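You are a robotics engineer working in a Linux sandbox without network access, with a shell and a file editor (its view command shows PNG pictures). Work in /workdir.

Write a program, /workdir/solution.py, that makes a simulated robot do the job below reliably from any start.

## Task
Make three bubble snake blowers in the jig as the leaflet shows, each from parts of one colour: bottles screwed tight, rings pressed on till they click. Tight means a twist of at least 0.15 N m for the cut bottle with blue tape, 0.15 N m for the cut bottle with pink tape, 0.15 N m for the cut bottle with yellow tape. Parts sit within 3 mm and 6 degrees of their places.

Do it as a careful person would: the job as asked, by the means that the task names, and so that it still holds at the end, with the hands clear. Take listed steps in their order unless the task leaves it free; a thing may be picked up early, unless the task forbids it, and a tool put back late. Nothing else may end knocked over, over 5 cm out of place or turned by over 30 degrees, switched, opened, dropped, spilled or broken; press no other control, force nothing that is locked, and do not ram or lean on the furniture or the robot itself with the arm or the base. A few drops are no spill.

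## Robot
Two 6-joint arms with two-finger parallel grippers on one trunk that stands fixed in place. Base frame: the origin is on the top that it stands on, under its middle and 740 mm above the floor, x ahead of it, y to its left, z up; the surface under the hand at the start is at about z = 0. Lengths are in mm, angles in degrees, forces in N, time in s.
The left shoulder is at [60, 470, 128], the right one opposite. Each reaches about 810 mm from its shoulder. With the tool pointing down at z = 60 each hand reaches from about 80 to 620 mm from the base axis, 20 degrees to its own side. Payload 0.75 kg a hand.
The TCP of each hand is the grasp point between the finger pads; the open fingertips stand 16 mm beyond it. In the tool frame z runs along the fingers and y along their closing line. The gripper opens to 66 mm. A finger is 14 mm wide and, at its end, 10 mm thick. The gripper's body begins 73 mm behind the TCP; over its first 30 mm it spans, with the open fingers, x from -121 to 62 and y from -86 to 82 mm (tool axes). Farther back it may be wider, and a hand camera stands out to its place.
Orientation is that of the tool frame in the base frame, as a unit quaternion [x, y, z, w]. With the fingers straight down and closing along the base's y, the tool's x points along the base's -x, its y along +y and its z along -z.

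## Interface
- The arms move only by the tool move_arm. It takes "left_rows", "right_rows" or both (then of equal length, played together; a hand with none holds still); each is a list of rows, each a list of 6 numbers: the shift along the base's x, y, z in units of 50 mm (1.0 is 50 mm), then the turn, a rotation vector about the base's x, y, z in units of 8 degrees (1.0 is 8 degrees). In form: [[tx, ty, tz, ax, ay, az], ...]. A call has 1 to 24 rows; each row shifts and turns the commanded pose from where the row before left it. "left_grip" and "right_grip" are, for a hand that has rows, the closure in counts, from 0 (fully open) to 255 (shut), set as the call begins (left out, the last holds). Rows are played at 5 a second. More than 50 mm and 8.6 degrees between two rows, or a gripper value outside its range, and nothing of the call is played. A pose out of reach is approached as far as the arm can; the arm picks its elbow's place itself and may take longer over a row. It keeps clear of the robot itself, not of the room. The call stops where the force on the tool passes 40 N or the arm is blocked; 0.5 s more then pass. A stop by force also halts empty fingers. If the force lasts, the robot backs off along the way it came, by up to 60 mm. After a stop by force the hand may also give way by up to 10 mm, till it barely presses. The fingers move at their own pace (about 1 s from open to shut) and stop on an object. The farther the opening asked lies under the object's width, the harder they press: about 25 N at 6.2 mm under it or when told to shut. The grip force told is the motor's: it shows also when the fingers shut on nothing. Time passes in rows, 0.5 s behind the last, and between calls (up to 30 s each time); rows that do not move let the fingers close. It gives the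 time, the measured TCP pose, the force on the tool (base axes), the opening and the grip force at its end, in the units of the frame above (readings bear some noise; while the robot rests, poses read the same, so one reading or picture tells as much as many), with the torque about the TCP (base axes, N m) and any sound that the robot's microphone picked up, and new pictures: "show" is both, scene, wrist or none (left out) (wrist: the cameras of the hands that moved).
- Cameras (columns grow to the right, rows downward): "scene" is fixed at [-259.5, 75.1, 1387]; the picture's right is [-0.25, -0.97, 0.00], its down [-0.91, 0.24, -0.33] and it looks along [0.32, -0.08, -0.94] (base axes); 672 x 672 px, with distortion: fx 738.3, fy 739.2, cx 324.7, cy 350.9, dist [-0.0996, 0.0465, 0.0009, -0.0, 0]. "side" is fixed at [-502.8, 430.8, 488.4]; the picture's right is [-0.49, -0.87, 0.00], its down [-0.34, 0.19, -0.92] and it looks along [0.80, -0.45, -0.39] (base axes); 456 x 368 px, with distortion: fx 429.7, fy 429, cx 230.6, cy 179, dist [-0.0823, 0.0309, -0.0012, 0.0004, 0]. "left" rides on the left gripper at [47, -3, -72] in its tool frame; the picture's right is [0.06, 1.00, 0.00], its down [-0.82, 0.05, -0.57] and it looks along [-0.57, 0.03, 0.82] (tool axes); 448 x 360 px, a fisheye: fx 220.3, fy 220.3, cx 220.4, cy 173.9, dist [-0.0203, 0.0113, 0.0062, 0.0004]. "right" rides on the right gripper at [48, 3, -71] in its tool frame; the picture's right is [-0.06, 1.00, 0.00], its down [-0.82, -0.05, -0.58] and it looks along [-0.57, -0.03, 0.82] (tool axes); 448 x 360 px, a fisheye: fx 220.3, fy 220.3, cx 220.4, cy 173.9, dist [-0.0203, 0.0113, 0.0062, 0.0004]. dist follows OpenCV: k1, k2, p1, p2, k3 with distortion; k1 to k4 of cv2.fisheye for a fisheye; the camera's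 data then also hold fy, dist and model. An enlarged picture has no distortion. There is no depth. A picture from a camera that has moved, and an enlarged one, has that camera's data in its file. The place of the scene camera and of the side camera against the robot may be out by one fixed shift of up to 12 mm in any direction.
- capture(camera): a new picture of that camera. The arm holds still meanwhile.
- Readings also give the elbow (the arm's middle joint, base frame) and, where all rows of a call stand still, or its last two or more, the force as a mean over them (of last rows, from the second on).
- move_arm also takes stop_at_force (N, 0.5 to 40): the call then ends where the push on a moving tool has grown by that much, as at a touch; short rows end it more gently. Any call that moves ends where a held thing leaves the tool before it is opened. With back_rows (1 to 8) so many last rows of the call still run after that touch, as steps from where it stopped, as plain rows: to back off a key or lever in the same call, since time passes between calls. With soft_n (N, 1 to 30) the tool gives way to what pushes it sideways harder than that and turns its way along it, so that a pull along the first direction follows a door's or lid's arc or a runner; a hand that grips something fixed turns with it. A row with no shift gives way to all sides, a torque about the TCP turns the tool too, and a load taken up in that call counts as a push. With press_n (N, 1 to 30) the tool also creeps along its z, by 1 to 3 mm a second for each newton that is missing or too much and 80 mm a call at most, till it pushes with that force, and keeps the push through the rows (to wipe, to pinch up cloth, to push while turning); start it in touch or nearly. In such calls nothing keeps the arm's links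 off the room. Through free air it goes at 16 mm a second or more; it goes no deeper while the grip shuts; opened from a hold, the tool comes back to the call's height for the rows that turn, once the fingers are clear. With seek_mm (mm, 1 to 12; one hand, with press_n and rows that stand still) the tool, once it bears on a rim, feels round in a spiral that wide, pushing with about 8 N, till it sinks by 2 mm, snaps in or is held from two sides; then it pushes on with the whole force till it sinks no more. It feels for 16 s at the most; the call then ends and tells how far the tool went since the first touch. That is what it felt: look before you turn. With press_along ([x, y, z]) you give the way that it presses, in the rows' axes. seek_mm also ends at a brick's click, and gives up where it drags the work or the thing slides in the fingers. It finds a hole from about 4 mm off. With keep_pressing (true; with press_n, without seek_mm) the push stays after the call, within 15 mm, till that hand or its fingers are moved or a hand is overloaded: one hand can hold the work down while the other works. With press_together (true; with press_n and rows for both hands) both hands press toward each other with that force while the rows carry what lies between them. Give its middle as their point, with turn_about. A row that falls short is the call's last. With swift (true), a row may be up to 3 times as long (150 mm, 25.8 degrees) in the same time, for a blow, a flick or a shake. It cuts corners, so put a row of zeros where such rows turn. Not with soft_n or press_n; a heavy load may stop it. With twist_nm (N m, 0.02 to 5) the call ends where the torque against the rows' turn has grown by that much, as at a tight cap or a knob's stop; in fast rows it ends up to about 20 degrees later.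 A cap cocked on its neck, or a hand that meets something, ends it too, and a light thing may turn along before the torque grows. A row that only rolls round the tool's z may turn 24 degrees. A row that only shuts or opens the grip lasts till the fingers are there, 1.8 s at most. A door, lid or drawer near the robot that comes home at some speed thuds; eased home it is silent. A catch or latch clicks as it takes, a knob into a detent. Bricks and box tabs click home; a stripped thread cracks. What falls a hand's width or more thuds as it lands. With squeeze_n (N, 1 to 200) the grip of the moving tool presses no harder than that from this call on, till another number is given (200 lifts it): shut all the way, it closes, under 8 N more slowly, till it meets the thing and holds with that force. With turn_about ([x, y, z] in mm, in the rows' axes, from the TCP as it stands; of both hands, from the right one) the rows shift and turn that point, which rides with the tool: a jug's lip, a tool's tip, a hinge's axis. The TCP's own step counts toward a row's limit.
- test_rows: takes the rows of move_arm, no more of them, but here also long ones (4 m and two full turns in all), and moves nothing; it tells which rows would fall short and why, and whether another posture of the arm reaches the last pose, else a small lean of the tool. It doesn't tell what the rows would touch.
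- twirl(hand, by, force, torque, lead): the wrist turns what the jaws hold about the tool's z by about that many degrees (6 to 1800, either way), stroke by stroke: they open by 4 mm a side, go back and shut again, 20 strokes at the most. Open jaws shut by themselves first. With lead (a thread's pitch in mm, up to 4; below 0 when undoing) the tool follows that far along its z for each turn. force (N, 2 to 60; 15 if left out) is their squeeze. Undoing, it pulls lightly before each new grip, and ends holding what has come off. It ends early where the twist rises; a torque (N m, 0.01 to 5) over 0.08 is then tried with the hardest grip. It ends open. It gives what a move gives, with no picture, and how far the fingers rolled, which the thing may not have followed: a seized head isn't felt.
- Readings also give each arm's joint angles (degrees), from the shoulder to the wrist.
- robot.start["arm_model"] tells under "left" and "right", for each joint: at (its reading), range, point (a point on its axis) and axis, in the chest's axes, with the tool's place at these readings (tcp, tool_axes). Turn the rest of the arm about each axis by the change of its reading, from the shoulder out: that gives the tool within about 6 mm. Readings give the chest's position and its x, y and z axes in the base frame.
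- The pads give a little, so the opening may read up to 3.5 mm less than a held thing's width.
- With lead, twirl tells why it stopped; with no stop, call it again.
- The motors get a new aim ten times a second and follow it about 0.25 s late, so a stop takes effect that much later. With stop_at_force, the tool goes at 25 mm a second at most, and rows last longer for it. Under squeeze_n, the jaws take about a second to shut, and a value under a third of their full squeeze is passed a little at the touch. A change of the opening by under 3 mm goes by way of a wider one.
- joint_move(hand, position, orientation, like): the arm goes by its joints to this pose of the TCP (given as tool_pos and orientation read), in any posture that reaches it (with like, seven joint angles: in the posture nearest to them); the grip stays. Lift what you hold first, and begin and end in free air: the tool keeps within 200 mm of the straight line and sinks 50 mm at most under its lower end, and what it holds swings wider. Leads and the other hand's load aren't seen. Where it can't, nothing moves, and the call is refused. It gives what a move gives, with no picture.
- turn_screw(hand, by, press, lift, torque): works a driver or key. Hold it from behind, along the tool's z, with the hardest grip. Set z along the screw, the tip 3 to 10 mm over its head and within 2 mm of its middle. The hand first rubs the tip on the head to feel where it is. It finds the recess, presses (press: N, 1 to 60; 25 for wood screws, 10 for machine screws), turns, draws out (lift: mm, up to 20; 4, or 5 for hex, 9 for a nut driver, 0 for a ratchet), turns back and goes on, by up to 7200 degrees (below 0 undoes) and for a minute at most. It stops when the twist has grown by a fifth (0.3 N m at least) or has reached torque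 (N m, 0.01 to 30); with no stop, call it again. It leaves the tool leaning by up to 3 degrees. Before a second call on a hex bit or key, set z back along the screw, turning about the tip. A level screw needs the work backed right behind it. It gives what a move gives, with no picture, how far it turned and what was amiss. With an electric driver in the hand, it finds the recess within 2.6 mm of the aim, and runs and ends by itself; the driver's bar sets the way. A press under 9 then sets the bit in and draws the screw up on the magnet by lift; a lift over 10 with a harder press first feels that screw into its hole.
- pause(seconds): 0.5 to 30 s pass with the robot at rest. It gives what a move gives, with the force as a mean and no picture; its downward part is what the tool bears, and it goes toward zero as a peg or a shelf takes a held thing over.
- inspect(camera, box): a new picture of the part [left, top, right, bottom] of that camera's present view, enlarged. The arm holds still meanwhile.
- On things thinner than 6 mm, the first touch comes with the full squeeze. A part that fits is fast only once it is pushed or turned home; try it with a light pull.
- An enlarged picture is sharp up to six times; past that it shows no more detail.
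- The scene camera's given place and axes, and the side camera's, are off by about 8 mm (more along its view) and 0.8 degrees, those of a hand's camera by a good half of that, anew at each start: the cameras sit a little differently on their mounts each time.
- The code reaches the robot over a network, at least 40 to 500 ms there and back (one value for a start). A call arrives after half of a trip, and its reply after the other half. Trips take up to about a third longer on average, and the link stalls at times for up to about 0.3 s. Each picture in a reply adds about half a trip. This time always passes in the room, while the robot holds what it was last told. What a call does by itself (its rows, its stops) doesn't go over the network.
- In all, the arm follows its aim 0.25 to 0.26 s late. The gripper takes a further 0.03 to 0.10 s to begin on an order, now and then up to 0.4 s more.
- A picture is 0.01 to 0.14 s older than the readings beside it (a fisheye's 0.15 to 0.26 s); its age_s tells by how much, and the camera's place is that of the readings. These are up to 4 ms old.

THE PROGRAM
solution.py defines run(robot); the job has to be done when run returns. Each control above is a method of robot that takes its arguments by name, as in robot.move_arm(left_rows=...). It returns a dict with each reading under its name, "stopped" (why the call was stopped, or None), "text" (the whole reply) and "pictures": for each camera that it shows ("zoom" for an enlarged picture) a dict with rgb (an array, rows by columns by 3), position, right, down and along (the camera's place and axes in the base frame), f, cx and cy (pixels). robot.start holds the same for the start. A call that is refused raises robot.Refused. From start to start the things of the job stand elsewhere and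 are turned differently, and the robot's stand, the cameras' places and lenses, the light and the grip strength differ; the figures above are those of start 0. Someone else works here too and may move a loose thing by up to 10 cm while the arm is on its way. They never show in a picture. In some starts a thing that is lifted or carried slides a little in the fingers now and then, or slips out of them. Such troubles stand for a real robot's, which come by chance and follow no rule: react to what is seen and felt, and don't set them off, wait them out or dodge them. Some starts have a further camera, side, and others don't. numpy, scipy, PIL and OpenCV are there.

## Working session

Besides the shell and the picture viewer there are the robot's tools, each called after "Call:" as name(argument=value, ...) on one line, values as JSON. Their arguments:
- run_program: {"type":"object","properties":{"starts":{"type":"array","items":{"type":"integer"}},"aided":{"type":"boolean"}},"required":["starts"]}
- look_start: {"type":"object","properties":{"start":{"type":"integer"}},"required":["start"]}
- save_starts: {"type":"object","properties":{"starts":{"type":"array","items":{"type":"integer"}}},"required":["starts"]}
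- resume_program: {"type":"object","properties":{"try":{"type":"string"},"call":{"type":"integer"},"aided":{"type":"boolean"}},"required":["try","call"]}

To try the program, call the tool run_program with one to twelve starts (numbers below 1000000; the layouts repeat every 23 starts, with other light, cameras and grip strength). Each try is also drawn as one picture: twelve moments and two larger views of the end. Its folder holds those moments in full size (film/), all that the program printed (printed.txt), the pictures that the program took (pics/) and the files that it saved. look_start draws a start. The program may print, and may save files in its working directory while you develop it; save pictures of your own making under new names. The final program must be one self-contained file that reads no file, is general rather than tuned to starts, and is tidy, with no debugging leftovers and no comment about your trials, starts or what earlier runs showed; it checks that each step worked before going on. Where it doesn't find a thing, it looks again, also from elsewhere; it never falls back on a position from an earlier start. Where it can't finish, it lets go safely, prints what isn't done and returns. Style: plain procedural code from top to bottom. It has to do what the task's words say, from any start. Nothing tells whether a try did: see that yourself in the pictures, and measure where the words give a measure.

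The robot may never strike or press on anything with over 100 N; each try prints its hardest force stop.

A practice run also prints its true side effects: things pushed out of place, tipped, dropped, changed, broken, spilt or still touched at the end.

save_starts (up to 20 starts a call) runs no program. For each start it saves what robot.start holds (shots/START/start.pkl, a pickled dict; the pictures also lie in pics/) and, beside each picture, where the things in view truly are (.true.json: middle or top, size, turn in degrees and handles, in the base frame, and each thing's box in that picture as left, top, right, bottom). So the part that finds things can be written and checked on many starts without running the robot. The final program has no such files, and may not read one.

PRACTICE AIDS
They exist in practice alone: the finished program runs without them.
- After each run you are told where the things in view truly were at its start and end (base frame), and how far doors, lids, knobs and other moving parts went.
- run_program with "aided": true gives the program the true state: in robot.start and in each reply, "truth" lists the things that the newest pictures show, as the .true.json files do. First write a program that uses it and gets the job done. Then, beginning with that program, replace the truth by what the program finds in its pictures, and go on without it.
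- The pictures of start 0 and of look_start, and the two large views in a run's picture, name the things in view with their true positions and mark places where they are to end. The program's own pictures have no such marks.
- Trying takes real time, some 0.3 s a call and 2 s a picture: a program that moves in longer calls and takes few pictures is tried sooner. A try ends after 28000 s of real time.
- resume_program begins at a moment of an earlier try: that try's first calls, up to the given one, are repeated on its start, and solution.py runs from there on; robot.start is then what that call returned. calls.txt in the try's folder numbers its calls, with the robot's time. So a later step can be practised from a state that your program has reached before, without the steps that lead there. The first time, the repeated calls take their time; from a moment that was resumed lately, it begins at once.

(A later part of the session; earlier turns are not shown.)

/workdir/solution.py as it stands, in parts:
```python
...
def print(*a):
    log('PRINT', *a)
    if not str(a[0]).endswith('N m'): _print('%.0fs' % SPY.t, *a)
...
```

```bash
cd /workdir && cat build.py && python3 build.py final && wc solution.py && tail -60 solution.py && grep -n "open(\|truth\|harness\|RESUME\|pickle" solution.py | head
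```

```text
import glob,sys
def source(): return ''.join(open(f).read() for f in sorted(glob.glob('/workdir/src/*.py')))
if __name__=='__main__':
    s=source().rstrip()+'\n'
    open('/workdir/dev/sol.py','w').write(s)
    if len(sys.argv)>1: open('/workdir/solution.py','w').write(s+''.join('\n\n'+open(f).read() for f in sys.argv[1:] if f!='final'))
 2004 12599 94060 solution.py
        elif arm['held']:
            look_after(job, arm, arm['held'])


def open_steps(job):
    """What is not yet done of the leaflet's earliest unfinished step."""
    steps = ([(kind, colour) for colour in SOCKETS if not placed(job, kind, colour)] for kind in PROFILES)
    return next(filter(None, steps), [])


def advance(job):
    """Put right what a mishap has left, then move one part."""
    free_hands(job)
    if job['lost'] or job['upset'] or any(part_for(*step) in missing(job) for step in open_steps(job)):
        search(job)
    move = plan(job, open_steps(job))
    if np.isinf(move['cost']):
        job['upset'] = True
        raise RuntimeError('no way to fit a %s' % open_steps(job)[0][0])
    poses = [T @ move['grasp'] for T in (move['thing']['T'], move['goal'])]
    try:
        if not pick(job, move):
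            return
        if move['socket']:
            install(job, move)
        else:
            set_down(job, move['arm'], move['goal'])
    except RuntimeError:
        move['arm']['failed'] += poses
        raise


def assemble(job):
    """Work through the leaflet till all is done, or the same trouble keeps coming back."""
    troubles = []
    for _ in range(70):
        try:
            advance(job)
        except (RuntimeError, job['robot'].Refused) as trouble:
            print(trouble)
            troubles.append(str(trouble))
        if not open_steps(job) or troubles and troubles.count(troubles[-1]) > 3:
            return


def clear_hands(job):
    for step in (free_hands, free_hands, go_home):
        try:
            step(job)
        except (RuntimeError, job['robot'].Refused) as trouble:
            print(trouble)


def run(robot):
    job = new_job(robot)
    survey(job)
    assemble(job)
    clear_hands(job)
    undone = ['%s %s' % (colour, kind) for kind in PROFILES for colour in SOCKETS if not placed(job, kind, colour)]
    print('Not done: ' + ', '.join(undone) if undone else 'All three blowers are assembled.')
```

```bash
cd /workdir && ls
```

```text
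INJECT
build.py
dev
mont.py
pics
runs
sh.sh
shots
solution.py
src
start0
tmp
```

```bash
cd /workdir && cp solution.py tmp/solution_final_ctx8.py && python3 -c "
import ast,sys
ast.parse(open('solution.py').read()); print('ok')
" && head -30 solution.py
```

```text
ok
"""Assemble three bubble snake blowers in the jig.

The hand cameras survey the table, which also calibrates the arms. Every part is then
looked at closely, picked up, measured in the hand, put in its place and checked.
Lengths are in mm and angles in degrees. Poses are 4 x 4 matrices in the base frame; the
origin of a part lies on its axis at its lower end, as it sits in the finished blower.
"""
import itertools

import cv2
import numpy as np
from numpy.linalg import inv, norm
from scipy.optimize import least_squares
from scipy.sparse.csgraph import dijkstra
from scipy.spatial import ConvexHull, cKDTree
from scipy.spatial.transform import Rotation

# ---------------------------------------------------------------- poses and arms

SIDE = {'left': 1, 'right': -1}
UP = np.array([0., 0., 1.])
DOWN = np.diag([-1., 1., -1.])
SHOULDER = np.array([60., 470., 128.])
UPPER_ARM = np.array([60., 0., 300.])
FOREARM, HAND = 300., 200.


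def unit(v):
    v = np.asarray(v, float)
    return v / (norm(v, axis=-1, keepdims=True) + 1e-12)
```

Call:
run_program(starts=[500,501,502,503,504,505,506,507,508,509,510,511])

```text
start 500: the program ran to its end; ended at 1215 s after 671 calls; force stops 0; side effects: none; picture: runs/046_start500/film.png
truly, at the start (base frame, mm): blue mouthpiece middle [203.0, 447.0, 22.0], turned -110.0 degrees; one-way valve middle [313.0, 283.0, 13.0], turned -160.0 degrees; blue terry hood middle [111.0, -334.0, 11.0], turned -110.0 degrees; pink mouthpiece middle [185.0, 91.0, 22.0], turned -14.0 degrees; one-way valve middle [143.0, 171.0, 13.0], turned 125.0 degrees; pink terry hood middle [233.0, -98.0, 11.0], turned -13.0 degrees; yellow mouthpiece middle [393.0, 61.0, 22.0], turned -96.0 degrees; one-way valve middle [234.0, 177.0, 13.0], turned -95.0 degrees; yellow terry hood middle [233.0, -198.0, 11.0], turned -110.0 degrees; cut bottle with blue tape middle [191.0, 293.0, 58.0], turned -110.0 degrees; blue clamp ring middle [426.0, -137.0, 7.0], turned 84.0 degrees; cut bottle with pink tape middle [268.0, 25.0, 70.0], turned 157.0 degrees; pink clamp ring middle [322.0, -451.0, 7.0], turned 143.0 degrees; cut bottle with yellow tape middle [474.0, 145.0, 58.0], turned -2.0 degrees; yellow clamp ring middle [428.0, -247.0, 7.0], turned -143.0 degrees; peg board middle [415.0, 290.0, 17.0], turned -90.0 degrees
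truly, at the end (base frame, mm): blue mouthpiece middle [305.0, 105.0, 35.0], turned 89.0 degrees; one-way valve middle [306.0, 0.0, 56.0], turned 150.0 degrees; blue terry hood middle [305.0, 105.0, 152.0], turned 94.0 degrees; pink mouthpiece middle [305.0, 0.0, 35.0], turned -32.0 degrees; one-way valve middle [306.0, -106.0, 56.0], turned -163.0 degrees; pink terry hood middle [306.0, 0.0, 152.0], turned 14.0 degrees; yellow mouthpiece middle [305.0, -105.0, 35.0], turned -91.0 degrees; one-way valve middle [304.0, 106.0, 56.0], turned -87.0 degrees; yellow terry hood middle [305.0, -105.0, 152.0], turned -146.0 degrees; cut bottle with blue tape middle [305.0, 105.0, 103.0], turned -2.0 degrees; blue clamp ring middle [305.0, 105.0, 158.0], turned 88.0 degrees; cut bottle with pink tape middle [305.0, 0.0, 103.0], turned -111.0 degrees; pink clamp ring middle [305.0, 0.0, 158.0], turned -163.0 degrees; cut bottle with yellow tape middle [305.0, -105.0, 103.0], turned 53.0 degrees; yellow clamp ring middle [305.0, -105.0, 158.0], turned -129.0 degrees; peg board middle [415.0, 290.0, 17.0], turned -90.0 degrees
the blue mouthpiece is not where it was
blue bottle: turned by 777 degrees, to a twist of 0.31 N m
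pink bottle: turned by 786 degrees, to a twist of 0.41 N m
yellow bottle: turned by 742 degrees, to a twist of 0.28 N m
All three blowers are assembled.

start 501: the program ran to its end; ended at 1193 s after 667 calls; force stops 0; side effects: none; picture: runs/046_start501/film.png
truly, at the start (base frame, mm): blue mouthpiece middle [339.0, 79.0, 22.0], turned -119.0 degrees; one-way valve middle [123.0, 137.0, 13.0], turned -25.0 degrees; blue terry hood middle [392.0, -437.0, 11.0], turned 66.0 degrees; pink mouthpiece middle [306.0, 415.0, 22.0], turned -1.0 degrees; one-way valve middle [432.0, 72.0, 13.0], turned -69.0 degrees; pink terry hood middle [287.0, -454.0, 11.0], turned 59.0 degrees; yellow mouthpiece middle [447.0, -20.0, 22.0], turned 82.0 degrees; one-way valve middle [239.0, 265.0, 13.0], turned -120.0 degrees; yellow terry hood middle [141.0, -202.0, 11.0], turned -23.0 degrees; cut bottle with blue tape middle [199.0, 40.0, 58.0], turned 130.0 degrees; blue clamp ring middle [333.0, -573.0, 7.0], turned -47.0 degrees; cut bottle with pink tape middle [217.0, 381.0, 58.0], turned 6.0 degrees; pink clamp ring middle [233.0, -108.0, 7.0], turned -57.0 degrees; cut bottle with yellow tape middle [474.0, 320.0, 58.0], turned 4.0 degrees; yellow clamp ring middle [531.0, -476.0, 7.0], turned 148.0 degrees; peg board middle [422.0, 232.0, 17.0], turned -87.0 degrees
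truly, at the end (base frame, mm): blue mouthpiece middle [305.0, 5.0, 35.0], turned -91.0 degrees; one-way valve middle [304.0, 6.0, 56.0], turned -16.0 degrees; blue terry hood middle [305.0, 5.0, 152.0], turned 124.0 degrees; pink mouthpiece middle [305.0, -99.0, 35.0], turned 30.0 degrees; one-way valve middle [306.0, -100.0, 56.0], turned -69.0 degrees; pink terry hood middle [305.0, -99.0, 152.0], turned 117.0 degrees; yellow mouthpiece middle [305.0, -205.0, 35.0], turned 148.0 degrees; one-way valve middle [304.0, -206.0, 56.0], turned 93.0 degrees; yellow terry hood middle [305.0, -205.0, 152.0], turned -56.0 degrees; cut bottle with blue tape middle [305.0, 5.0, 103.0], turned -97.0 degrees; blue clamp ring middle [305.0, 5.0, 158.0], turned 23.0 degrees; cut bottle with pink tape middle [305.0, -99.0, 103.0], turned 18.0 degrees; pink clamp ring middle [305.0, -99.0, 158.0], turned 143.0 degrees; cut bottle with yellow tape middle [305.0, -205.0, 103.0], turned -31.0 degrees; yellow clamp ring middle [305.0, -205.0, 158.0], turned -161.0 degrees; peg board middle [422.0, 232.0, 17.0], turned -87.0 degrees
the pink mouthpiece is not where it was
blue bottle: turned by 749 degrees, to a twist of 0.23 N m
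pink bottle: turned by 951 degrees, to a twist of 0.34 N m
yellow bottle: turned by 799 degrees, to a twist of 0.21 N m
All three blowers are assembled.

start 502: the program ran to its end; ended at 1151 s after 632 calls; force stops 0; side effects: none; picture: runs/046_start502/film.png
truly, at the start (base frame, mm): blue mouthpiece middle [104.0, 60.0, 22.0], turned -21.0 degrees; one-way valve middle [145.0, 294.0, 13.0], turned -65.0 degrees; blue terry hood middle [178.0, -37.0, 11.0], turned 162.0 degrees; pink mouthpiece middle [335.0, 219.0, 22.0], turned 171.0 degrees; one-way valve middle [408.0, 523.0, 13.0], turned -30.0 degrees; pink terry hood middle [517.0, -133.0, 11.0], turned -75.0 degrees; yellow mouthpiece middle [168.0, 186.0, 22.0], turned 82.0 degrees; one-way valve middle [316.0, 418.0, 13.0], turned 60.0 degrees; yellow terry hood middle [491.0, -258.0, 11.0], turned 172.0 degrees; cut bottle with blue tape middle [495.0, 237.0, 50.0], turned -111.0 degrees; blue clamp ring middle [397.0, -16.0, 7.0], turned -130.0 degrees; cut bottle with pink tape middle [217.0, 443.0, 58.0], turned 19.0 degrees; pink clamp ring middle [154.0, -194.0, 7.0], turned -72.0 degrees; cut bottle with yellow tape middle [490.0, 480.0, 58.0], turned -167.0 degrees; yellow clamp ring middle [323.0, -248.0, 7.0], turned -162.0 degrees; peg board middle [420.0, 328.0, 17.0], turned -94.0 degrees
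truly, at the end (base frame, mm): blue mouthpiece middle [305.0, 155.0, 35.0], turned -32.0 degrees; one-way valve middle [305.0, 155.0, 56.0], turned -56.0 degrees; blue terry hood middle [305.0, 156.0, 152.0], turned -171.0 degrees; pink mouthpiece middle [305.0, 50.0, 35.0], turned 148.0 degrees; one-way valve middle [304.0, -54.0, 56.0], turned -99.0 degrees; pink terry hood middle [305.0, 50.0, 152.0], turned -55.0 degrees; yellow mouthpiece middle [305.0, -55.0, 35.0], turned 87.0 degrees; one-way valve middle [304.0, 50.0, 56.0], turned 32.0 degrees; yellow terry hood middle [304.0, -55.0, 152.0], turned -147.0 degrees; cut bottle with blue tape middle [305.0, 155.0, 103.0], turned 48.0 degrees; blue clamp ring middle [305.0, 155.0, 158.0], turned 76.0 degrees; cut bottle with pink tape middle [305.0, 50.0, 103.0], turned 71.0 degrees; pink clamp ring middle [305.0, 50.0, 158.0], turned -178.0 degrees; cut bottle with yellow tape middle [305.0, -55.0, 103.0], turned -149.0 degrees; yellow clamp ring middle [305.0, -55.0, 158.0], turned -144.0 degrees; peg board middle [420.0, 328.0, 17.0], turned -94.0 degrees
pink bottle: turned by 757 degrees, to a twist of 0.36 N m
blue bottle: turned by 738 degrees, to a twist of 0.22 N m
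yellow bottle: turned by 742 degrees, to a twist of 0.37 N m
All three blowers are assembled.

start 503: the program ran to its end; ended at 1213 s after 666 calls; force stops 0; side effects: none; picture: runs/046_start503/film.png
truly, at the start (base frame, mm): blue mouthpiece middle [515.0, 316.0, 22.0], turned 166.0 degrees; one-way valve middle [252.0, 267.0, 13.0], turned -6.0 degrees; blue terry hood middle [181.0, -39.0, 11.0], turned -35.0 degrees; pink mouthpiece middle [236.0, 405.0, 22.0], turned -169.0 degrees; one-way valve middle [366.0, 120.0, 13.0], turned -64.0 degrees; pink terry hood middle [422.0, -126.0, 11.0], turned 7.0 degrees; yellow mouthpiece middle [93.0, 263.0, 22.0], turned -46.0 degrees; one-way valve middle [216.0, 97.0, 13.0], turned -93.0 degrees; yellow terry hood middle [445.0, -477.0, 11.0], turned -179.0 degrees; cut bottle with blue tape middle [231.0, 199.0, 24.0], turned -91.0 degrees; blue clamp ring middle [296.0, -474.0, 7.0], turned 168.0 degrees; cut bottle with pink tape middle [347.0, 289.0, 72.0], turned -90.0 degrees; pink clamp ring middle [89.0, -142.0, 7.0], turned 165.0 degrees; cut bottle with yellow tape middle [483.0, 442.0, 58.0], turned 73.0 degrees; yellow clamp ring middle [298.0, -297.0, 7.0], turned 174.0 degrees; peg board middle [379.0, 291.0, 17.0], turned -86.0 degrees
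truly, at the end (base frame, mm): blue mouthpiece middle [305.0, 105.0, 35.0], turned 87.0 degrees; one-way valve middle [305.0, -105.0, 56.0], turned -178.0 degrees; blue terry hood middle [305.0, 105.0, 152.0], turned -8.0 degrees; pink mouthpiece middle [305.0, 0.0, 35.0], turned 27.0 degrees; one-way valve middle [304.0, 1.0, 56.0], turned -136.0 degrees; pink terry hood middle [305.0, 0.0, 152.0], turned 43.0 degrees; yellow mouthpiece middle [305.0, -105.0, 35.0], turned 29.0 degrees; one-way valve middle [305.0, 106.0, 56.0], turned -88.0 degrees; yellow terry hood middle [305.0, -104.0, 152.0], turned -124.0 degrees; cut bottle with blue tape middle [305.0, 105.0, 103.0], turned -125.0 degrees; blue clamp ring middle [305.0, 105.0, 158.0], turned -87.0 degrees; cut bottle with pink tape middle [305.0, 0.0, 103.0], turned 4.0 degrees; pink clamp ring middle [305.0, 0.0, 158.0], turned 135.0 degrees; cut bottle with yellow tape middle [305.0, -105.0, 103.0], turned 30.0 degrees; yellow clamp ring middle [305.0, -105.0, 158.0], turned -170.0 degrees; peg board middle [379.0, 291.0, 17.0], turned -86.0 degrees
pink bottle: turned by 761 degrees, to a twist of 0.31 N m
blue bottle: turned by 734 degrees, to a twist of 0.32 N m
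yellow bottle: turned by 817 degrees, to a twist of 0.21 N m
All three blowers are assembled.

start 504: the program ran to its end; ended at 1469 s after 703 calls; force stops 0; side effects: none; picture: runs/046_start504/film.png
truly, at the start (base frame, mm): blue mouthpiece middle [236.0, 19.0, 22.0], turned -15.0 degrees; one-way valve middle [360.0, -208.0, 13.0], turned 31.0 degrees; blue terry hood middle [202.0, -459.0, 11.0], turned -45.0 degrees; pink mouthpiece middle [150.0, 333.0, 22.0], turned -21.0 degrees; one-way valve middle [161.0, 179.0, 13.0], turned -119.0 degrees; pink terry hood middle [138.0, -614.0, 11.0], turned 67.0 degrees; yellow mouthpiece middle [178.0, -207.0, 22.0], turned 23.0 degrees; one-way valve middle [176.0, 115.0, 13.0], turned 98.0 degrees; yellow terry hood middle [349.0, -495.0, 11.0], turned 36.0 degrees; cut bottle with blue tape middle [305.0, 435.0, 24.0], turned 18.0 degrees; blue clamp ring middle [548.0, -397.0, 7.0], turned -172.0 degrees; cut bottle with pink tape middle [497.0, 240.0, 58.0], turned 102.0 degrees; pink clamp ring middle [462.0, -251.0, 7.0], turned 171.0 degrees; cut bottle with yellow tape middle [443.0, 66.0, 58.0], turned 58.0 degrees; yellow clamp ring middle [339.0, -343.0, 7.0], turned -15.0 degrees; peg board middle [356.0, 204.0, 17.0], turned -72.0 degrees
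truly, at the end (base frame, mm): blue mouthpiece middle [305.0, 5.0, 35.0], turned -32.0 degrees; one-way valve middle [305.0, -205.0, 56.0], turned 77.0 degrees; blue terry hood middle [305.0, 5.0, 152.0], turned -125.0 degrees; pink mouthpiece middle [305.0, -100.0, 35.0], turned -31.0 degrees; one-way valve middle [306.0, -100.0, 56.0], turned -149.0 degrees; pink terry hood middle [305.0, -100.0, 152.0], turned 148.0 degrees; yellow mouthpiece middle [305.0, -205.0, 35.0], turned 28.0 degrees; one-way valve middle [305.0, 5.0, 56.0], turned 112.0 degrees; yellow terry hood middle [305.0, -205.0, 152.0], turned 83.0 degrees; cut bottle with blue tape middle [305.0, 5.0, 103.0], turned 143.0 degrees; blue clamp ring middle [305.0, 5.0, 158.0], turned -117.0 degrees; cut bottle with pink tape middle [305.0, -100.0, 103.0], turned 142.0 degrees; pink clamp ring middle [305.0, -100.0, 158.0], turned 149.0 degrees; cut bottle with yellow tape middle [305.0, -205.0, 103.0], turned 104.0 degrees; yellow clamp ring middle [305.0, -205.0, 158.0], turned 14.0 degrees; peg board middle [356.0, 204.0, 17.0], turned -72.0 degrees
blue bottle: turned by 754 degrees, to a twist of 0.24 N m
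pink bottle: turned by 747 degrees, to a twist of 0.37 N m
yellow bottle: turned by 750 degrees, to a twist of 0.30 N m
the pink ring is not where it was
All three blowers are assembled.

start 505: the program ran to its end; ended at 1388 s after 716 calls; force stops 0; side effects: none; picture: runs/046_start505/film.png
truly, at the start (base frame, mm): blue mouthpiece middle [535.0, 416.0, 22.0], turned 25.0 degrees; one-way valve middle [491.0, 199.0, 13.0], turned -174.0 degrees; blue terry hood middle [362.0, -327.0, 11.0], turned 63.0 degrees; pink mouthpiece middle [241.0, 402.0, 22.0], turned -153.0 degrees; one-way valve middle [135.0, 343.0, 13.0], turned -171.0 degrees; pink terry hood middle [449.0, -158.0, 11.0], turned -109.0 degrees; yellow mouthpiece middle [321.0, 625.0, 22.0], turned -38.0 degrees; one-way valve middle [596.0, 464.0, 13.0], turned 78.0 degrees; yellow terry hood middle [157.0, -52.0, 11.0], turned 164.0 degrees; cut bottle with blue tape middle [251.0, 305.0, 58.0], turned 46.0 degrees; blue clamp ring middle [255.0, -250.0, 7.0], turned 166.0 degrees; cut bottle with pink tape middle [189.0, 209.0, 58.0], turned 25.0 degrees; pink clamp ring middle [145.0, -308.0, 7.0], turned 166.0 degrees; cut bottle with yellow tape middle [299.0, 498.0, 58.0], turned -159.0 degrees; yellow clamp ring middle [415.0, 22.0, 7.0], turned 26.0 degrees; peg board middle [415.0, 390.0, 17.0], turned -90.0 degrees
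truly, at the end (base frame, mm): blue mouthpiece middle [305.0, 205.0, 35.0], turned -32.0 degrees; one-way valve middle [305.0, 101.0, 56.0], turned -87.0 degrees; blue terry hood middle [305.0, 205.0, 152.0], turned 156.0 degrees; pink mouthpiece middle [305.0, 100.0, 35.0], turned -152.0 degrees; one-way valve middle [306.0, -5.0, 56.0], turned 119.0 degrees; pink terry hood middle [305.0, 100.0, 152.0], turned -67.0 degrees; yellow mouthpiece middle [305.0, -5.0, 35.0], turned -150.0 degrees; one-way valve middle [306.0, 204.0, 56.0], turned 58.0 degrees; yellow terry hood middle [304.0, -6.0, 152.0], turned 138.0 degrees; cut bottle with blue tape middle [305.0, 205.0, 103.0], turned 163.0 degrees; blue clamp ring middle [305.0, 205.0, 158.0], turned -118.0 degrees; cut bottle with pink tape middle [305.0, 100.0, 103.0], turned 128.0 degrees; pink clamp ring middle [305.0, 100.0, 158.0], turned 91.0 degrees; cut bottle with yellow tape middle [305.0, -5.0, 103.0], turned -157.0 degrees; yellow clamp ring middle [305.0, -5.0, 158.0], turned 70.0 degrees; peg board middle [415.0, 390.0, 17.0], turned -90.0 degrees
blue bottle: turned by 750 degrees, to a twist of 0.22 N m
pink bottle: turned by 778 degrees, to a twist of 0.36 N m
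yellow bottle: turned by 967 degrees, to a twist of 0.26 N m
All three blowers are assembled.

start 506: the program ran to its end; ended at 1126 s after 647 calls; force stops 0; side effects: none; picture: runs/046_start506/film.png
truly, at the start (base frame, mm): blue mouthpiece middle [224.0, 190.0, 22.0], turned -105.0 degrees; one-way valve middle [369.0, -151.0, 13.0], turned 167.0 degrees; blue terry hood middle [492.0, -384.0, 11.0], turned -91.0 degrees; pink mouthpiece middle [267.0, 257.0, 22.0], turned -156.0 degrees; one-way valve middle [148.0, -60.0, 13.0], turned 31.0 degrees; pink terry hood middle [233.0, -104.0, 11.0], turned -154.0 degrees; yellow mouthpiece middle [92.0, 251.0, 22.0], turned -29.0 degrees; one-way valve middle [264.0, 114.0, 13.0], turned -115.0 degrees; yellow terry hood middle [269.0, -562.0, 11.0], turned 32.0 degrees; cut bottle with blue tape middle [488.0, 256.0, 58.0], turned 62.0 degrees; blue clamp ring middle [217.0, -196.0, 7.0], turned -90.0 degrees; cut bottle with pink tape middle [397.0, 62.0, 58.0], turned 50.0 degrees; pink clamp ring middle [184.0, -377.0, 7.0], turned 130.0 degrees; cut bottle with yellow tape middle [398.0, 143.0, 72.0], turned -126.0 degrees; yellow clamp ring middle [420.0, -247.0, 7.0], turned 65.0 degrees; peg board middle [384.0, 220.0, 17.0], turned -98.0 degrees
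truly, at the end (base frame, mm): blue mouthpiece middle [305.0, 5.0, 35.0], turned -153.0 degrees; one-way valve middle [305.0, -100.0, 56.0], turned -144.0 degrees; blue terry hood middle [492.0, -384.0, 11.0], turned -91.0 degrees; pink mouthpiece middle [305.0, -100.0, 35.0], turned -152.0 degrees; one-way valve middle [414.0, -239.0, 25.0], turned 31.0 degrees; pink terry hood middle [233.0, -104.0, 11.0], turned -154.0 degrees; yellow mouthpiece middle [395.0, -232.0, 18.0], turned -99.0 degrees; one-way valve middle [306.0, 6.0, 56.0], turned -131.0 degrees; yellow terry hood middle [118.0, -74.0, 11.0], turned 131.0 degrees; cut bottle with blue tape middle [305.0, 5.0, 103.0], turned 113.0 degrees; blue clamp ring middle [217.0, -196.0, 7.0], turned -90.0 degrees; cut bottle with pink tape middle [305.0, -100.0, 103.0], turned 130.0 degrees; pink clamp ring middle [184.0, -377.0, 7.0], turned 130.0 degrees; cut bottle with yellow tape middle [455.0, -253.0, 43.0], turned -89.0 degrees; yellow clamp ring middle [446.0, -259.0, 7.0], turned 65.0 degrees; peg board middle [384.0, 220.0, 17.0], turned -98.0 degrees
blue bottle: turned by 761 degrees, to a twist of 0.21 N m
pink bottle: turned by 774 degrees, to a twist of 0.37 N m
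yellow bottle: turned by 746 degrees, to a twist of 0.32 N m
the place for the yellow hood is not to be seen
the place for the yellow hood is not to be seen
the place for the yellow hood is not to be seen
the place for the yellow hood is not to be seen
Not done: blue hood, pink hood, yellow hood, blue ring, pink ring, yellow ring

start 507: the program ran to its end; ended at 1429 s after 672 calls; force stops 0; side effects: none; picture: runs/046_start507/film.png
truly, at the start (base frame, mm): blue mouthpiece middle [175.0, 54.0, 22.0], turned -105.0 degrees; one-way valve middle [254.0, 256.0, 13.0], turned 152.0 degrees; blue terry hood middle [154.0, -590.0, 11.0], turned -116.0 degrees; pink mouthpiece middle [580.0, 142.0, 22.0], turned -65.0 degrees; one-way valve middle [40.0, 110.0, 13.0], turned -29.0 degrees; pink terry hood middle [446.0, -18.0, 11.0], turned 158.0 degrees; yellow mouthpiece middle [225.0, -140.0, 22.0], turned 5.0 degrees; one-way valve middle [371.0, -5.0, 13.0], turned -8.0 degrees; yellow terry hood middle [147.0, -236.0, 11.0], turned 60.0 degrees; cut bottle with blue tape middle [390.0, -295.0, 30.0], turned 103.0 degrees; blue clamp ring middle [442.0, -455.0, 7.0], turned -112.0 degrees; cut bottle with pink tape middle [451.0, 361.0, 58.0], turned -32.0 degrees; pink clamp ring middle [428.0, -336.0, 7.0], turned -100.0 degrees; cut bottle with yellow tape middle [259.0, 333.0, 58.0], turned 0.0 degrees; yellow clamp ring middle [397.0, -207.0, 7.0], turned 3.0 degrees; peg board middle [415.0, 190.0, 17.0], turned -90.0 degrees
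truly, at the end (base frame, mm): blue mouthpiece middle [305.0, 5.0, 35.0], turned -92.0 degrees; one-way valve middle [305.0, -101.0, 56.0], turned 44.0 degrees; blue terry hood middle [305.0, 4.0, 152.0], turned -157.0 degrees; pink mouthpiece middle [305.0, -100.0, 35.0], turned -92.0 degrees; one-way valve middle [304.0, 6.0, 56.0], turned -17.0 degrees; pink terry hood middle [305.0, -100.0, 152.0], turned 175.0 degrees; yellow mouthpiece middle [305.0, -205.0, 35.0], turned 28.0 degrees; one-way valve middle [305.0, -206.0, 56.0], turned 41.0 degrees; yellow terry hood middle [305.0, -206.0, 152.0], turned 55.0 degrees; cut bottle with blue tape middle [305.0, 5.0, 103.0], turned 26.0 degrees; blue clamp ring middle [305.0, 5.0, 158.0], turned -43.0 degrees; cut bottle with pink tape middle [305.0, -100.0, 103.0], turned 5.0 degrees; pink clamp ring middle [305.0, -100.0, 158.0], turned -69.0 degrees; cut bottle with yellow tape middle [305.0, -205.0, 103.0], turned 36.0 degrees; yellow clamp ring middle [305.0, -205.0, 158.0], turned 8.0 degrees; peg board middle [415.0, 190.0, 17.0], turned -90.0 degrees
blue bottle: turned by 758 degrees, to a twist of 0.22 N m
pink bottle: turned by 746 degrees, to a twist of 0.35 N m
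yellow bottle: turned by 751 degrees, to a twist of 0.29 N m
All three blowers are assembled.

start 508: the program ran to its end; ended at 1280 s after 690 calls; force stops 0; side effects: none; picture: runs/046_start508/film.png
truly, at the start (base frame, mm): blue mouthpiece middle [142.0, 155.0, 22.0], turned 162.0 degrees; one-way valve middle [342.0, 324.0, 13.0], turned 67.0 degrees; blue terry hood middle [211.0, -27.0, 11.0], turned 4.0 degrees; pink mouthpiece middle [166.0, 233.0, 22.0], turned -68.0 degrees; one-way valve middle [206.0, 528.0, 13.0], turned -51.0 degrees; pink terry hood middle [440.0, -137.0, 11.0], turned 89.0 degrees; yellow mouthpiece middle [233.0, 152.0, 22.0], turned 77.0 degrees; one-way valve middle [262.0, 525.0, 13.0], turned -147.0 degrees; yellow terry hood middle [218.0, -198.0, 11.0], turned -137.0 degrees; cut bottle with blue tape middle [364.0, -33.0, 58.0], turned 57.0 degrees; blue clamp ring middle [434.0, -246.0, 7.0], turned 123.0 degrees; cut bottle with pink tape middle [362.0, 118.0, 58.0], turned -162.0 degrees; pink clamp ring middle [274.0, -294.0, 7.0], turned -149.0 degrees; cut bottle with yellow tape middle [233.0, 316.0, 58.0], turned -56.0 degrees; yellow clamp ring middle [216.0, -444.0, 7.0], turned 150.0 degrees; peg board middle [415.0, 390.0, 17.0], turned -90.0 degrees
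truly, at the end (base frame, mm): blue mouthpiece middle [305.0, 205.0, 35.0], turned 148.0 degrees; one-way valve middle [305.0, 101.0, 56.0], turned -61.0 degrees; blue terry hood middle [305.0, 205.0, 152.0], turned 76.0 degrees; pink mouthpiece middle [305.0, 100.0, 35.0], turned 28.0 degrees; one-way valve middle [306.0, -4.0, 56.0], turned 121.0 degrees; pink terry hood middle [305.0, 100.0, 152.0], turned 132.0 degrees; yellow mouthpiece middle [305.0, -5.0, 35.0], turned 89.0 degrees; one-way valve middle [306.0, 206.0, 56.0], turned 139.0 degrees; yellow terry hood middle [305.0, -4.0, 152.0], turned -147.0 degrees; cut bottle with blue tape middle [305.0, 205.0, 103.0], turned 175.0 degrees; blue clamp ring middle [305.0, 205.0, 158.0], turned -133.0 degrees; cut bottle with pink tape middle [305.0, 100.0, 103.0], turned -113.0 degrees; pink clamp ring middle [305.0, 100.0, 158.0], turned 151.0 degrees; cut bottle with yellow tape middle [305.0, -5.0, 103.0], turned 54.0 degrees; yellow clamp ring middle [305.0, -5.0, 158.0], turned -11.0 degrees; peg board middle [415.0, 390.0, 17.0], turned -90.0 degrees
stopped in row 16 (left hand): the held thing left the tool; the commanded pose is now the measured one
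pink bottle: turned by 17 degrees, to a twist of 0.23 N m
yellow bottle: turned by 736 degrees, to a twist of 0.35 N m
blue bottle: turned by 760 degrees, to a twist of 0.34 N m
the blue ring is not where it was
All three blowers are assembled.

start 509: the program ran to its end; ended at 1422 s after 706 calls; force stops 0; side effects: none; picture: runs/046_start509/film.png
truly, at the start (base frame, mm): blue mouthpiece middle [272.0, 294.0, 22.0], turned -103.0 degrees; one-way valve middle [93.0, 315.0, 13.0], turned 2.0 degrees; blue terry hood middle [281.0, -516.0, 11.0], turned 43.0 degrees; pink mouthpiece middle [166.0, 385.0, 22.0], turned 178.0 degrees; one-way valve middle [215.0, 132.0, 13.0], turned -113.0 degrees; pink terry hood middle [159.0, 19.0, 11.0], turned 54.0 degrees; yellow mouthpiece middle [155.0, 217.0, 22.0], turned -26.0 degrees; one-way valve middle [380.0, -6.0, 13.0], turned -43.0 degrees; yellow terry hood middle [188.0, -226.0, 11.0], turned 47.0 degrees; cut bottle with blue tape middle [156.0, 160.0, 24.0], turned -66.0 degrees; blue clamp ring middle [426.0, -188.0, 7.0], turned 141.0 degrees; cut bottle with pink tape middle [344.0, 366.0, 58.0], turned -65.0 degrees; pink clamp ring middle [326.0, -406.0, 7.0], turned 138.0 degrees; cut bottle with yellow tape middle [305.0, 250.0, 24.0], turned 94.0 degrees; yellow clamp ring middle [140.0, -83.0, 7.0], turned -37.0 degrees; peg board middle [426.0, 241.0, 17.0], turned -91.0 degrees
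truly, at the end (base frame, mm): blue mouthpiece middle [305.0, 55.0, 35.0], turned 88.0 degrees; one-way valve middle [306.0, -49.0, 56.0], turned -131.0 degrees; blue terry hood middle [305.0, 55.0, 152.0], turned 44.0 degrees; pink mouthpiece middle [305.0, -50.0, 35.0], turned 147.0 degrees; one-way valve middle [306.0, 54.0, 56.0], turned -90.0 degrees; pink terry hood middle [305.0, -50.0, 152.0], turned -86.0 degrees; yellow mouthpiece middle [305.0, -155.0, 35.0], turned 29.0 degrees; one-way valve middle [305.0, -156.0, 56.0], turned -40.0 degrees; yellow terry hood middle [305.0, -155.0, 152.0], turned 34.0 degrees; cut bottle with blue tape middle [305.0, 55.0, 103.0], turned -34.0 degrees; blue clamp ring middle [305.0, 55.0, 158.0], turned 129.0 degrees; cut bottle with pink tape middle [305.0, -50.0, 103.0], turned -29.0 degrees; pink clamp ring middle [305.0, -50.0, 158.0], turned 135.0 degrees; cut bottle with yellow tape middle [305.0, -155.0, 103.0], turned 49.0 degrees; yellow clamp ring middle [305.0, -155.0, 158.0], turned -53.0 degrees; peg board middle [426.0, 241.0, 17.0], turned -91.0 degrees
blue bottle: turned by 756 degrees, to a twist of 0.35 N m
pink bottle: turned by 756 degrees, to a twist of 0.35 N m
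yellow bottle: turned by 745 degrees, to a twist of 0.36 N m
the pink hood is not where it was
All three blowers are assembled.

start 510: the program ran to its end; ended at 1292 s after 656 calls; force stops 0; side effects: none; picture: runs/046_start510/film.png
truly, at the start (base frame, mm): blue mouthpiece middle [167.0, -47.0, 22.0], turned 74.0 degrees; one-way valve middle [41.0, 181.0, 13.0], turned -116.0 degrees; blue terry hood middle [207.0, -151.0, 11.0], turned 175.0 degrees; pink mouthpiece middle [116.0, 91.0, 22.0], turned -57.0 degrees; one-way valve middle [215.0, 515.0, 13.0], turned -65.0 degrees; pink terry hood middle [416.0, -133.0, 11.0], turned 105.0 degrees; yellow mouthpiece middle [356.0, 159.0, 20.0], turned -169.0 degrees; one-way valve middle [222.0, 222.0, 13.0], turned 46.0 degrees; yellow terry hood middle [250.0, -507.0, 11.0], turned 159.0 degrees; cut bottle with blue tape middle [246.0, 10.0, 58.0], turned -150.0 degrees; blue clamp ring middle [435.0, 10.0, 7.0], turned 107.0 degrees; cut bottle with pink tape middle [199.0, 385.0, 58.0], turned -116.0 degrees; pink clamp ring middle [249.0, -389.0, 7.0], turned -16.0 degrees; cut bottle with yellow tape middle [391.0, 89.0, 58.0], turned 86.0 degrees; yellow clamp ring middle [114.0, -153.0, 7.0], turned 38.0 degrees; peg board middle [415.0, 290.0, 17.0], turned -90.0 degrees
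truly, at the end (base frame, mm): blue mouthpiece middle [305.0, 105.0, 35.0], turned 28.0 degrees; one-way valve middle [304.0, 0.0, 56.0], turned -25.0 degrees; blue terry hood middle [305.0, 105.0, 152.0], turned 162.0 degrees; pink mouthpiece middle [305.0, 0.0, 35.0], turned -31.0 degrees; one-way valve middle [305.0, -105.0, 56.0], turned 5.0 degrees; pink terry hood middle [305.0, 1.0, 152.0], turned 54.0 degrees; yellow mouthpiece middle [305.0, -105.0, 35.0], turned 149.0 degrees; one-way valve middle [305.0, 104.0, 56.0], turned 44.0 degrees; yellow terry hood middle [305.0, -105.0, 152.0], turned -123.0 degrees; cut bottle with blue tape middle [305.0, 105.0, 103.0], turned -24.0 degrees; blue clamp ring middle [305.0, 105.0, 158.0], turned 90.0 degrees; cut bottle with pink tape middle [305.0, 0.0, 103.0], turned -49.0 degrees; pink clamp ring middle [305.0, 0.0, 158.0], turned 98.0 degrees; cut bottle with yellow tape middle [305.0, -105.0, 103.0], turned 84.0 degrees; yellow clamp ring middle [305.0, -105.0, 158.0], turned 15.0 degrees; peg board middle [415.0, 290.0, 17.0], turned -90.0 degrees
blue bottle: turned by 747 degrees, to a twist of 0.44 N m
pink bottle: turned by 758 degrees, to a twist of 0.28 N m
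yellow bottle: turned by 803 degrees, to a twist of 0.40 N m
All three blowers are assembled.

start 511: the program ran to its end; ended at 1226 s after 709 calls; force stops 0; side effects: none; picture: runs/046_start511/film.png
truly, at the start (base frame, mm): blue mouthpiece middle [240.0, -24.0, 22.0], turned 1.0 degrees; one-way valve middle [244.0, 80.0, 13.0], turned 120.0 degrees; blue terry hood middle [331.0, -416.0, 11.0], turned 147.0 degrees; pink mouthpiece middle [86.0, -11.0, 22.0], turned -153.0 degrees; one-way valve middle [555.0, 301.0, 13.0], turned -36.0 degrees; pink terry hood middle [103.0, -599.0, 11.0], turned -106.0 degrees; yellow mouthpiece middle [223.0, 146.0, 22.0], turned -10.0 degrees; one-way valve middle [79.0, 102.0, 13.0], turned 9.0 degrees; yellow terry hood middle [216.0, -227.0, 11.0], turned 27.0 degrees; cut bottle with blue tape middle [366.0, -194.0, 58.0], turned 36.0 degrees; blue clamp ring middle [438.0, -311.0, 7.0], turned -38.0 degrees; cut bottle with pink tape middle [200.0, 288.0, 58.0], turned 96.0 degrees; pink clamp ring middle [439.0, -485.0, 7.0], turned -95.0 degrees; cut bottle with yellow tape middle [348.0, 261.0, 72.0], turned 110.0 degrees; yellow clamp ring middle [116.0, -183.0, 7.0], turned -158.0 degrees; peg board middle [323.0, 259.0, 17.0], turned -98.0 degrees
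truly, at the end (base frame, mm): blue mouthpiece middle [305.0, 5.0, 35.0], turned 28.0 degrees; one-way valve middle [305.0, -101.0, 56.0], turned 82.0 degrees; blue terry hood middle [305.0, 5.0, 152.0], turned -173.0 degrees; pink mouthpiece middle [305.0, -100.0, 35.0], turned -92.0 degrees; one-way valve middle [305.0, 4.0, 56.0], turned -88.0 degrees; pink terry hood middle [305.0, -100.0, 152.0], turned 87.0 degrees; yellow mouthpiece middle [305.0, -205.0, 35.0], turned -32.0 degrees; one-way valve middle [305.0, -204.0, 56.0], turned -40.0 degrees; yellow terry hood middle [305.0, -205.0, 152.0], turned -88.0 degrees; cut bottle with blue tape middle [305.0, 5.0, 103.0], turned 178.0 degrees; blue clamp ring middle [305.0, 5.0, 158.0], turned 5.0 degrees; cut bottle with pink tape middle [305.0, -100.0, 103.0], turned 117.0 degrees; pink clamp ring middle [305.0, -100.0, 158.0], turned -40.0 degrees; cut bottle with yellow tape middle [305.0, -205.0, 103.0], turned 158.0 degrees; yellow clamp ring middle [305.0, -205.0, 158.0], turned 168.0 degrees; peg board middle [323.0, 259.0, 17.0], turned -98.0 degrees
blue bottle: turned by 753 degrees, to a twist of 0.30 N m
pink bottle: turned by 810 degrees, to a twist of 0.33 N m
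yellow bottle: turned by 757 degrees, to a twist of 0.21 N m
All three blowers are assembled.
```

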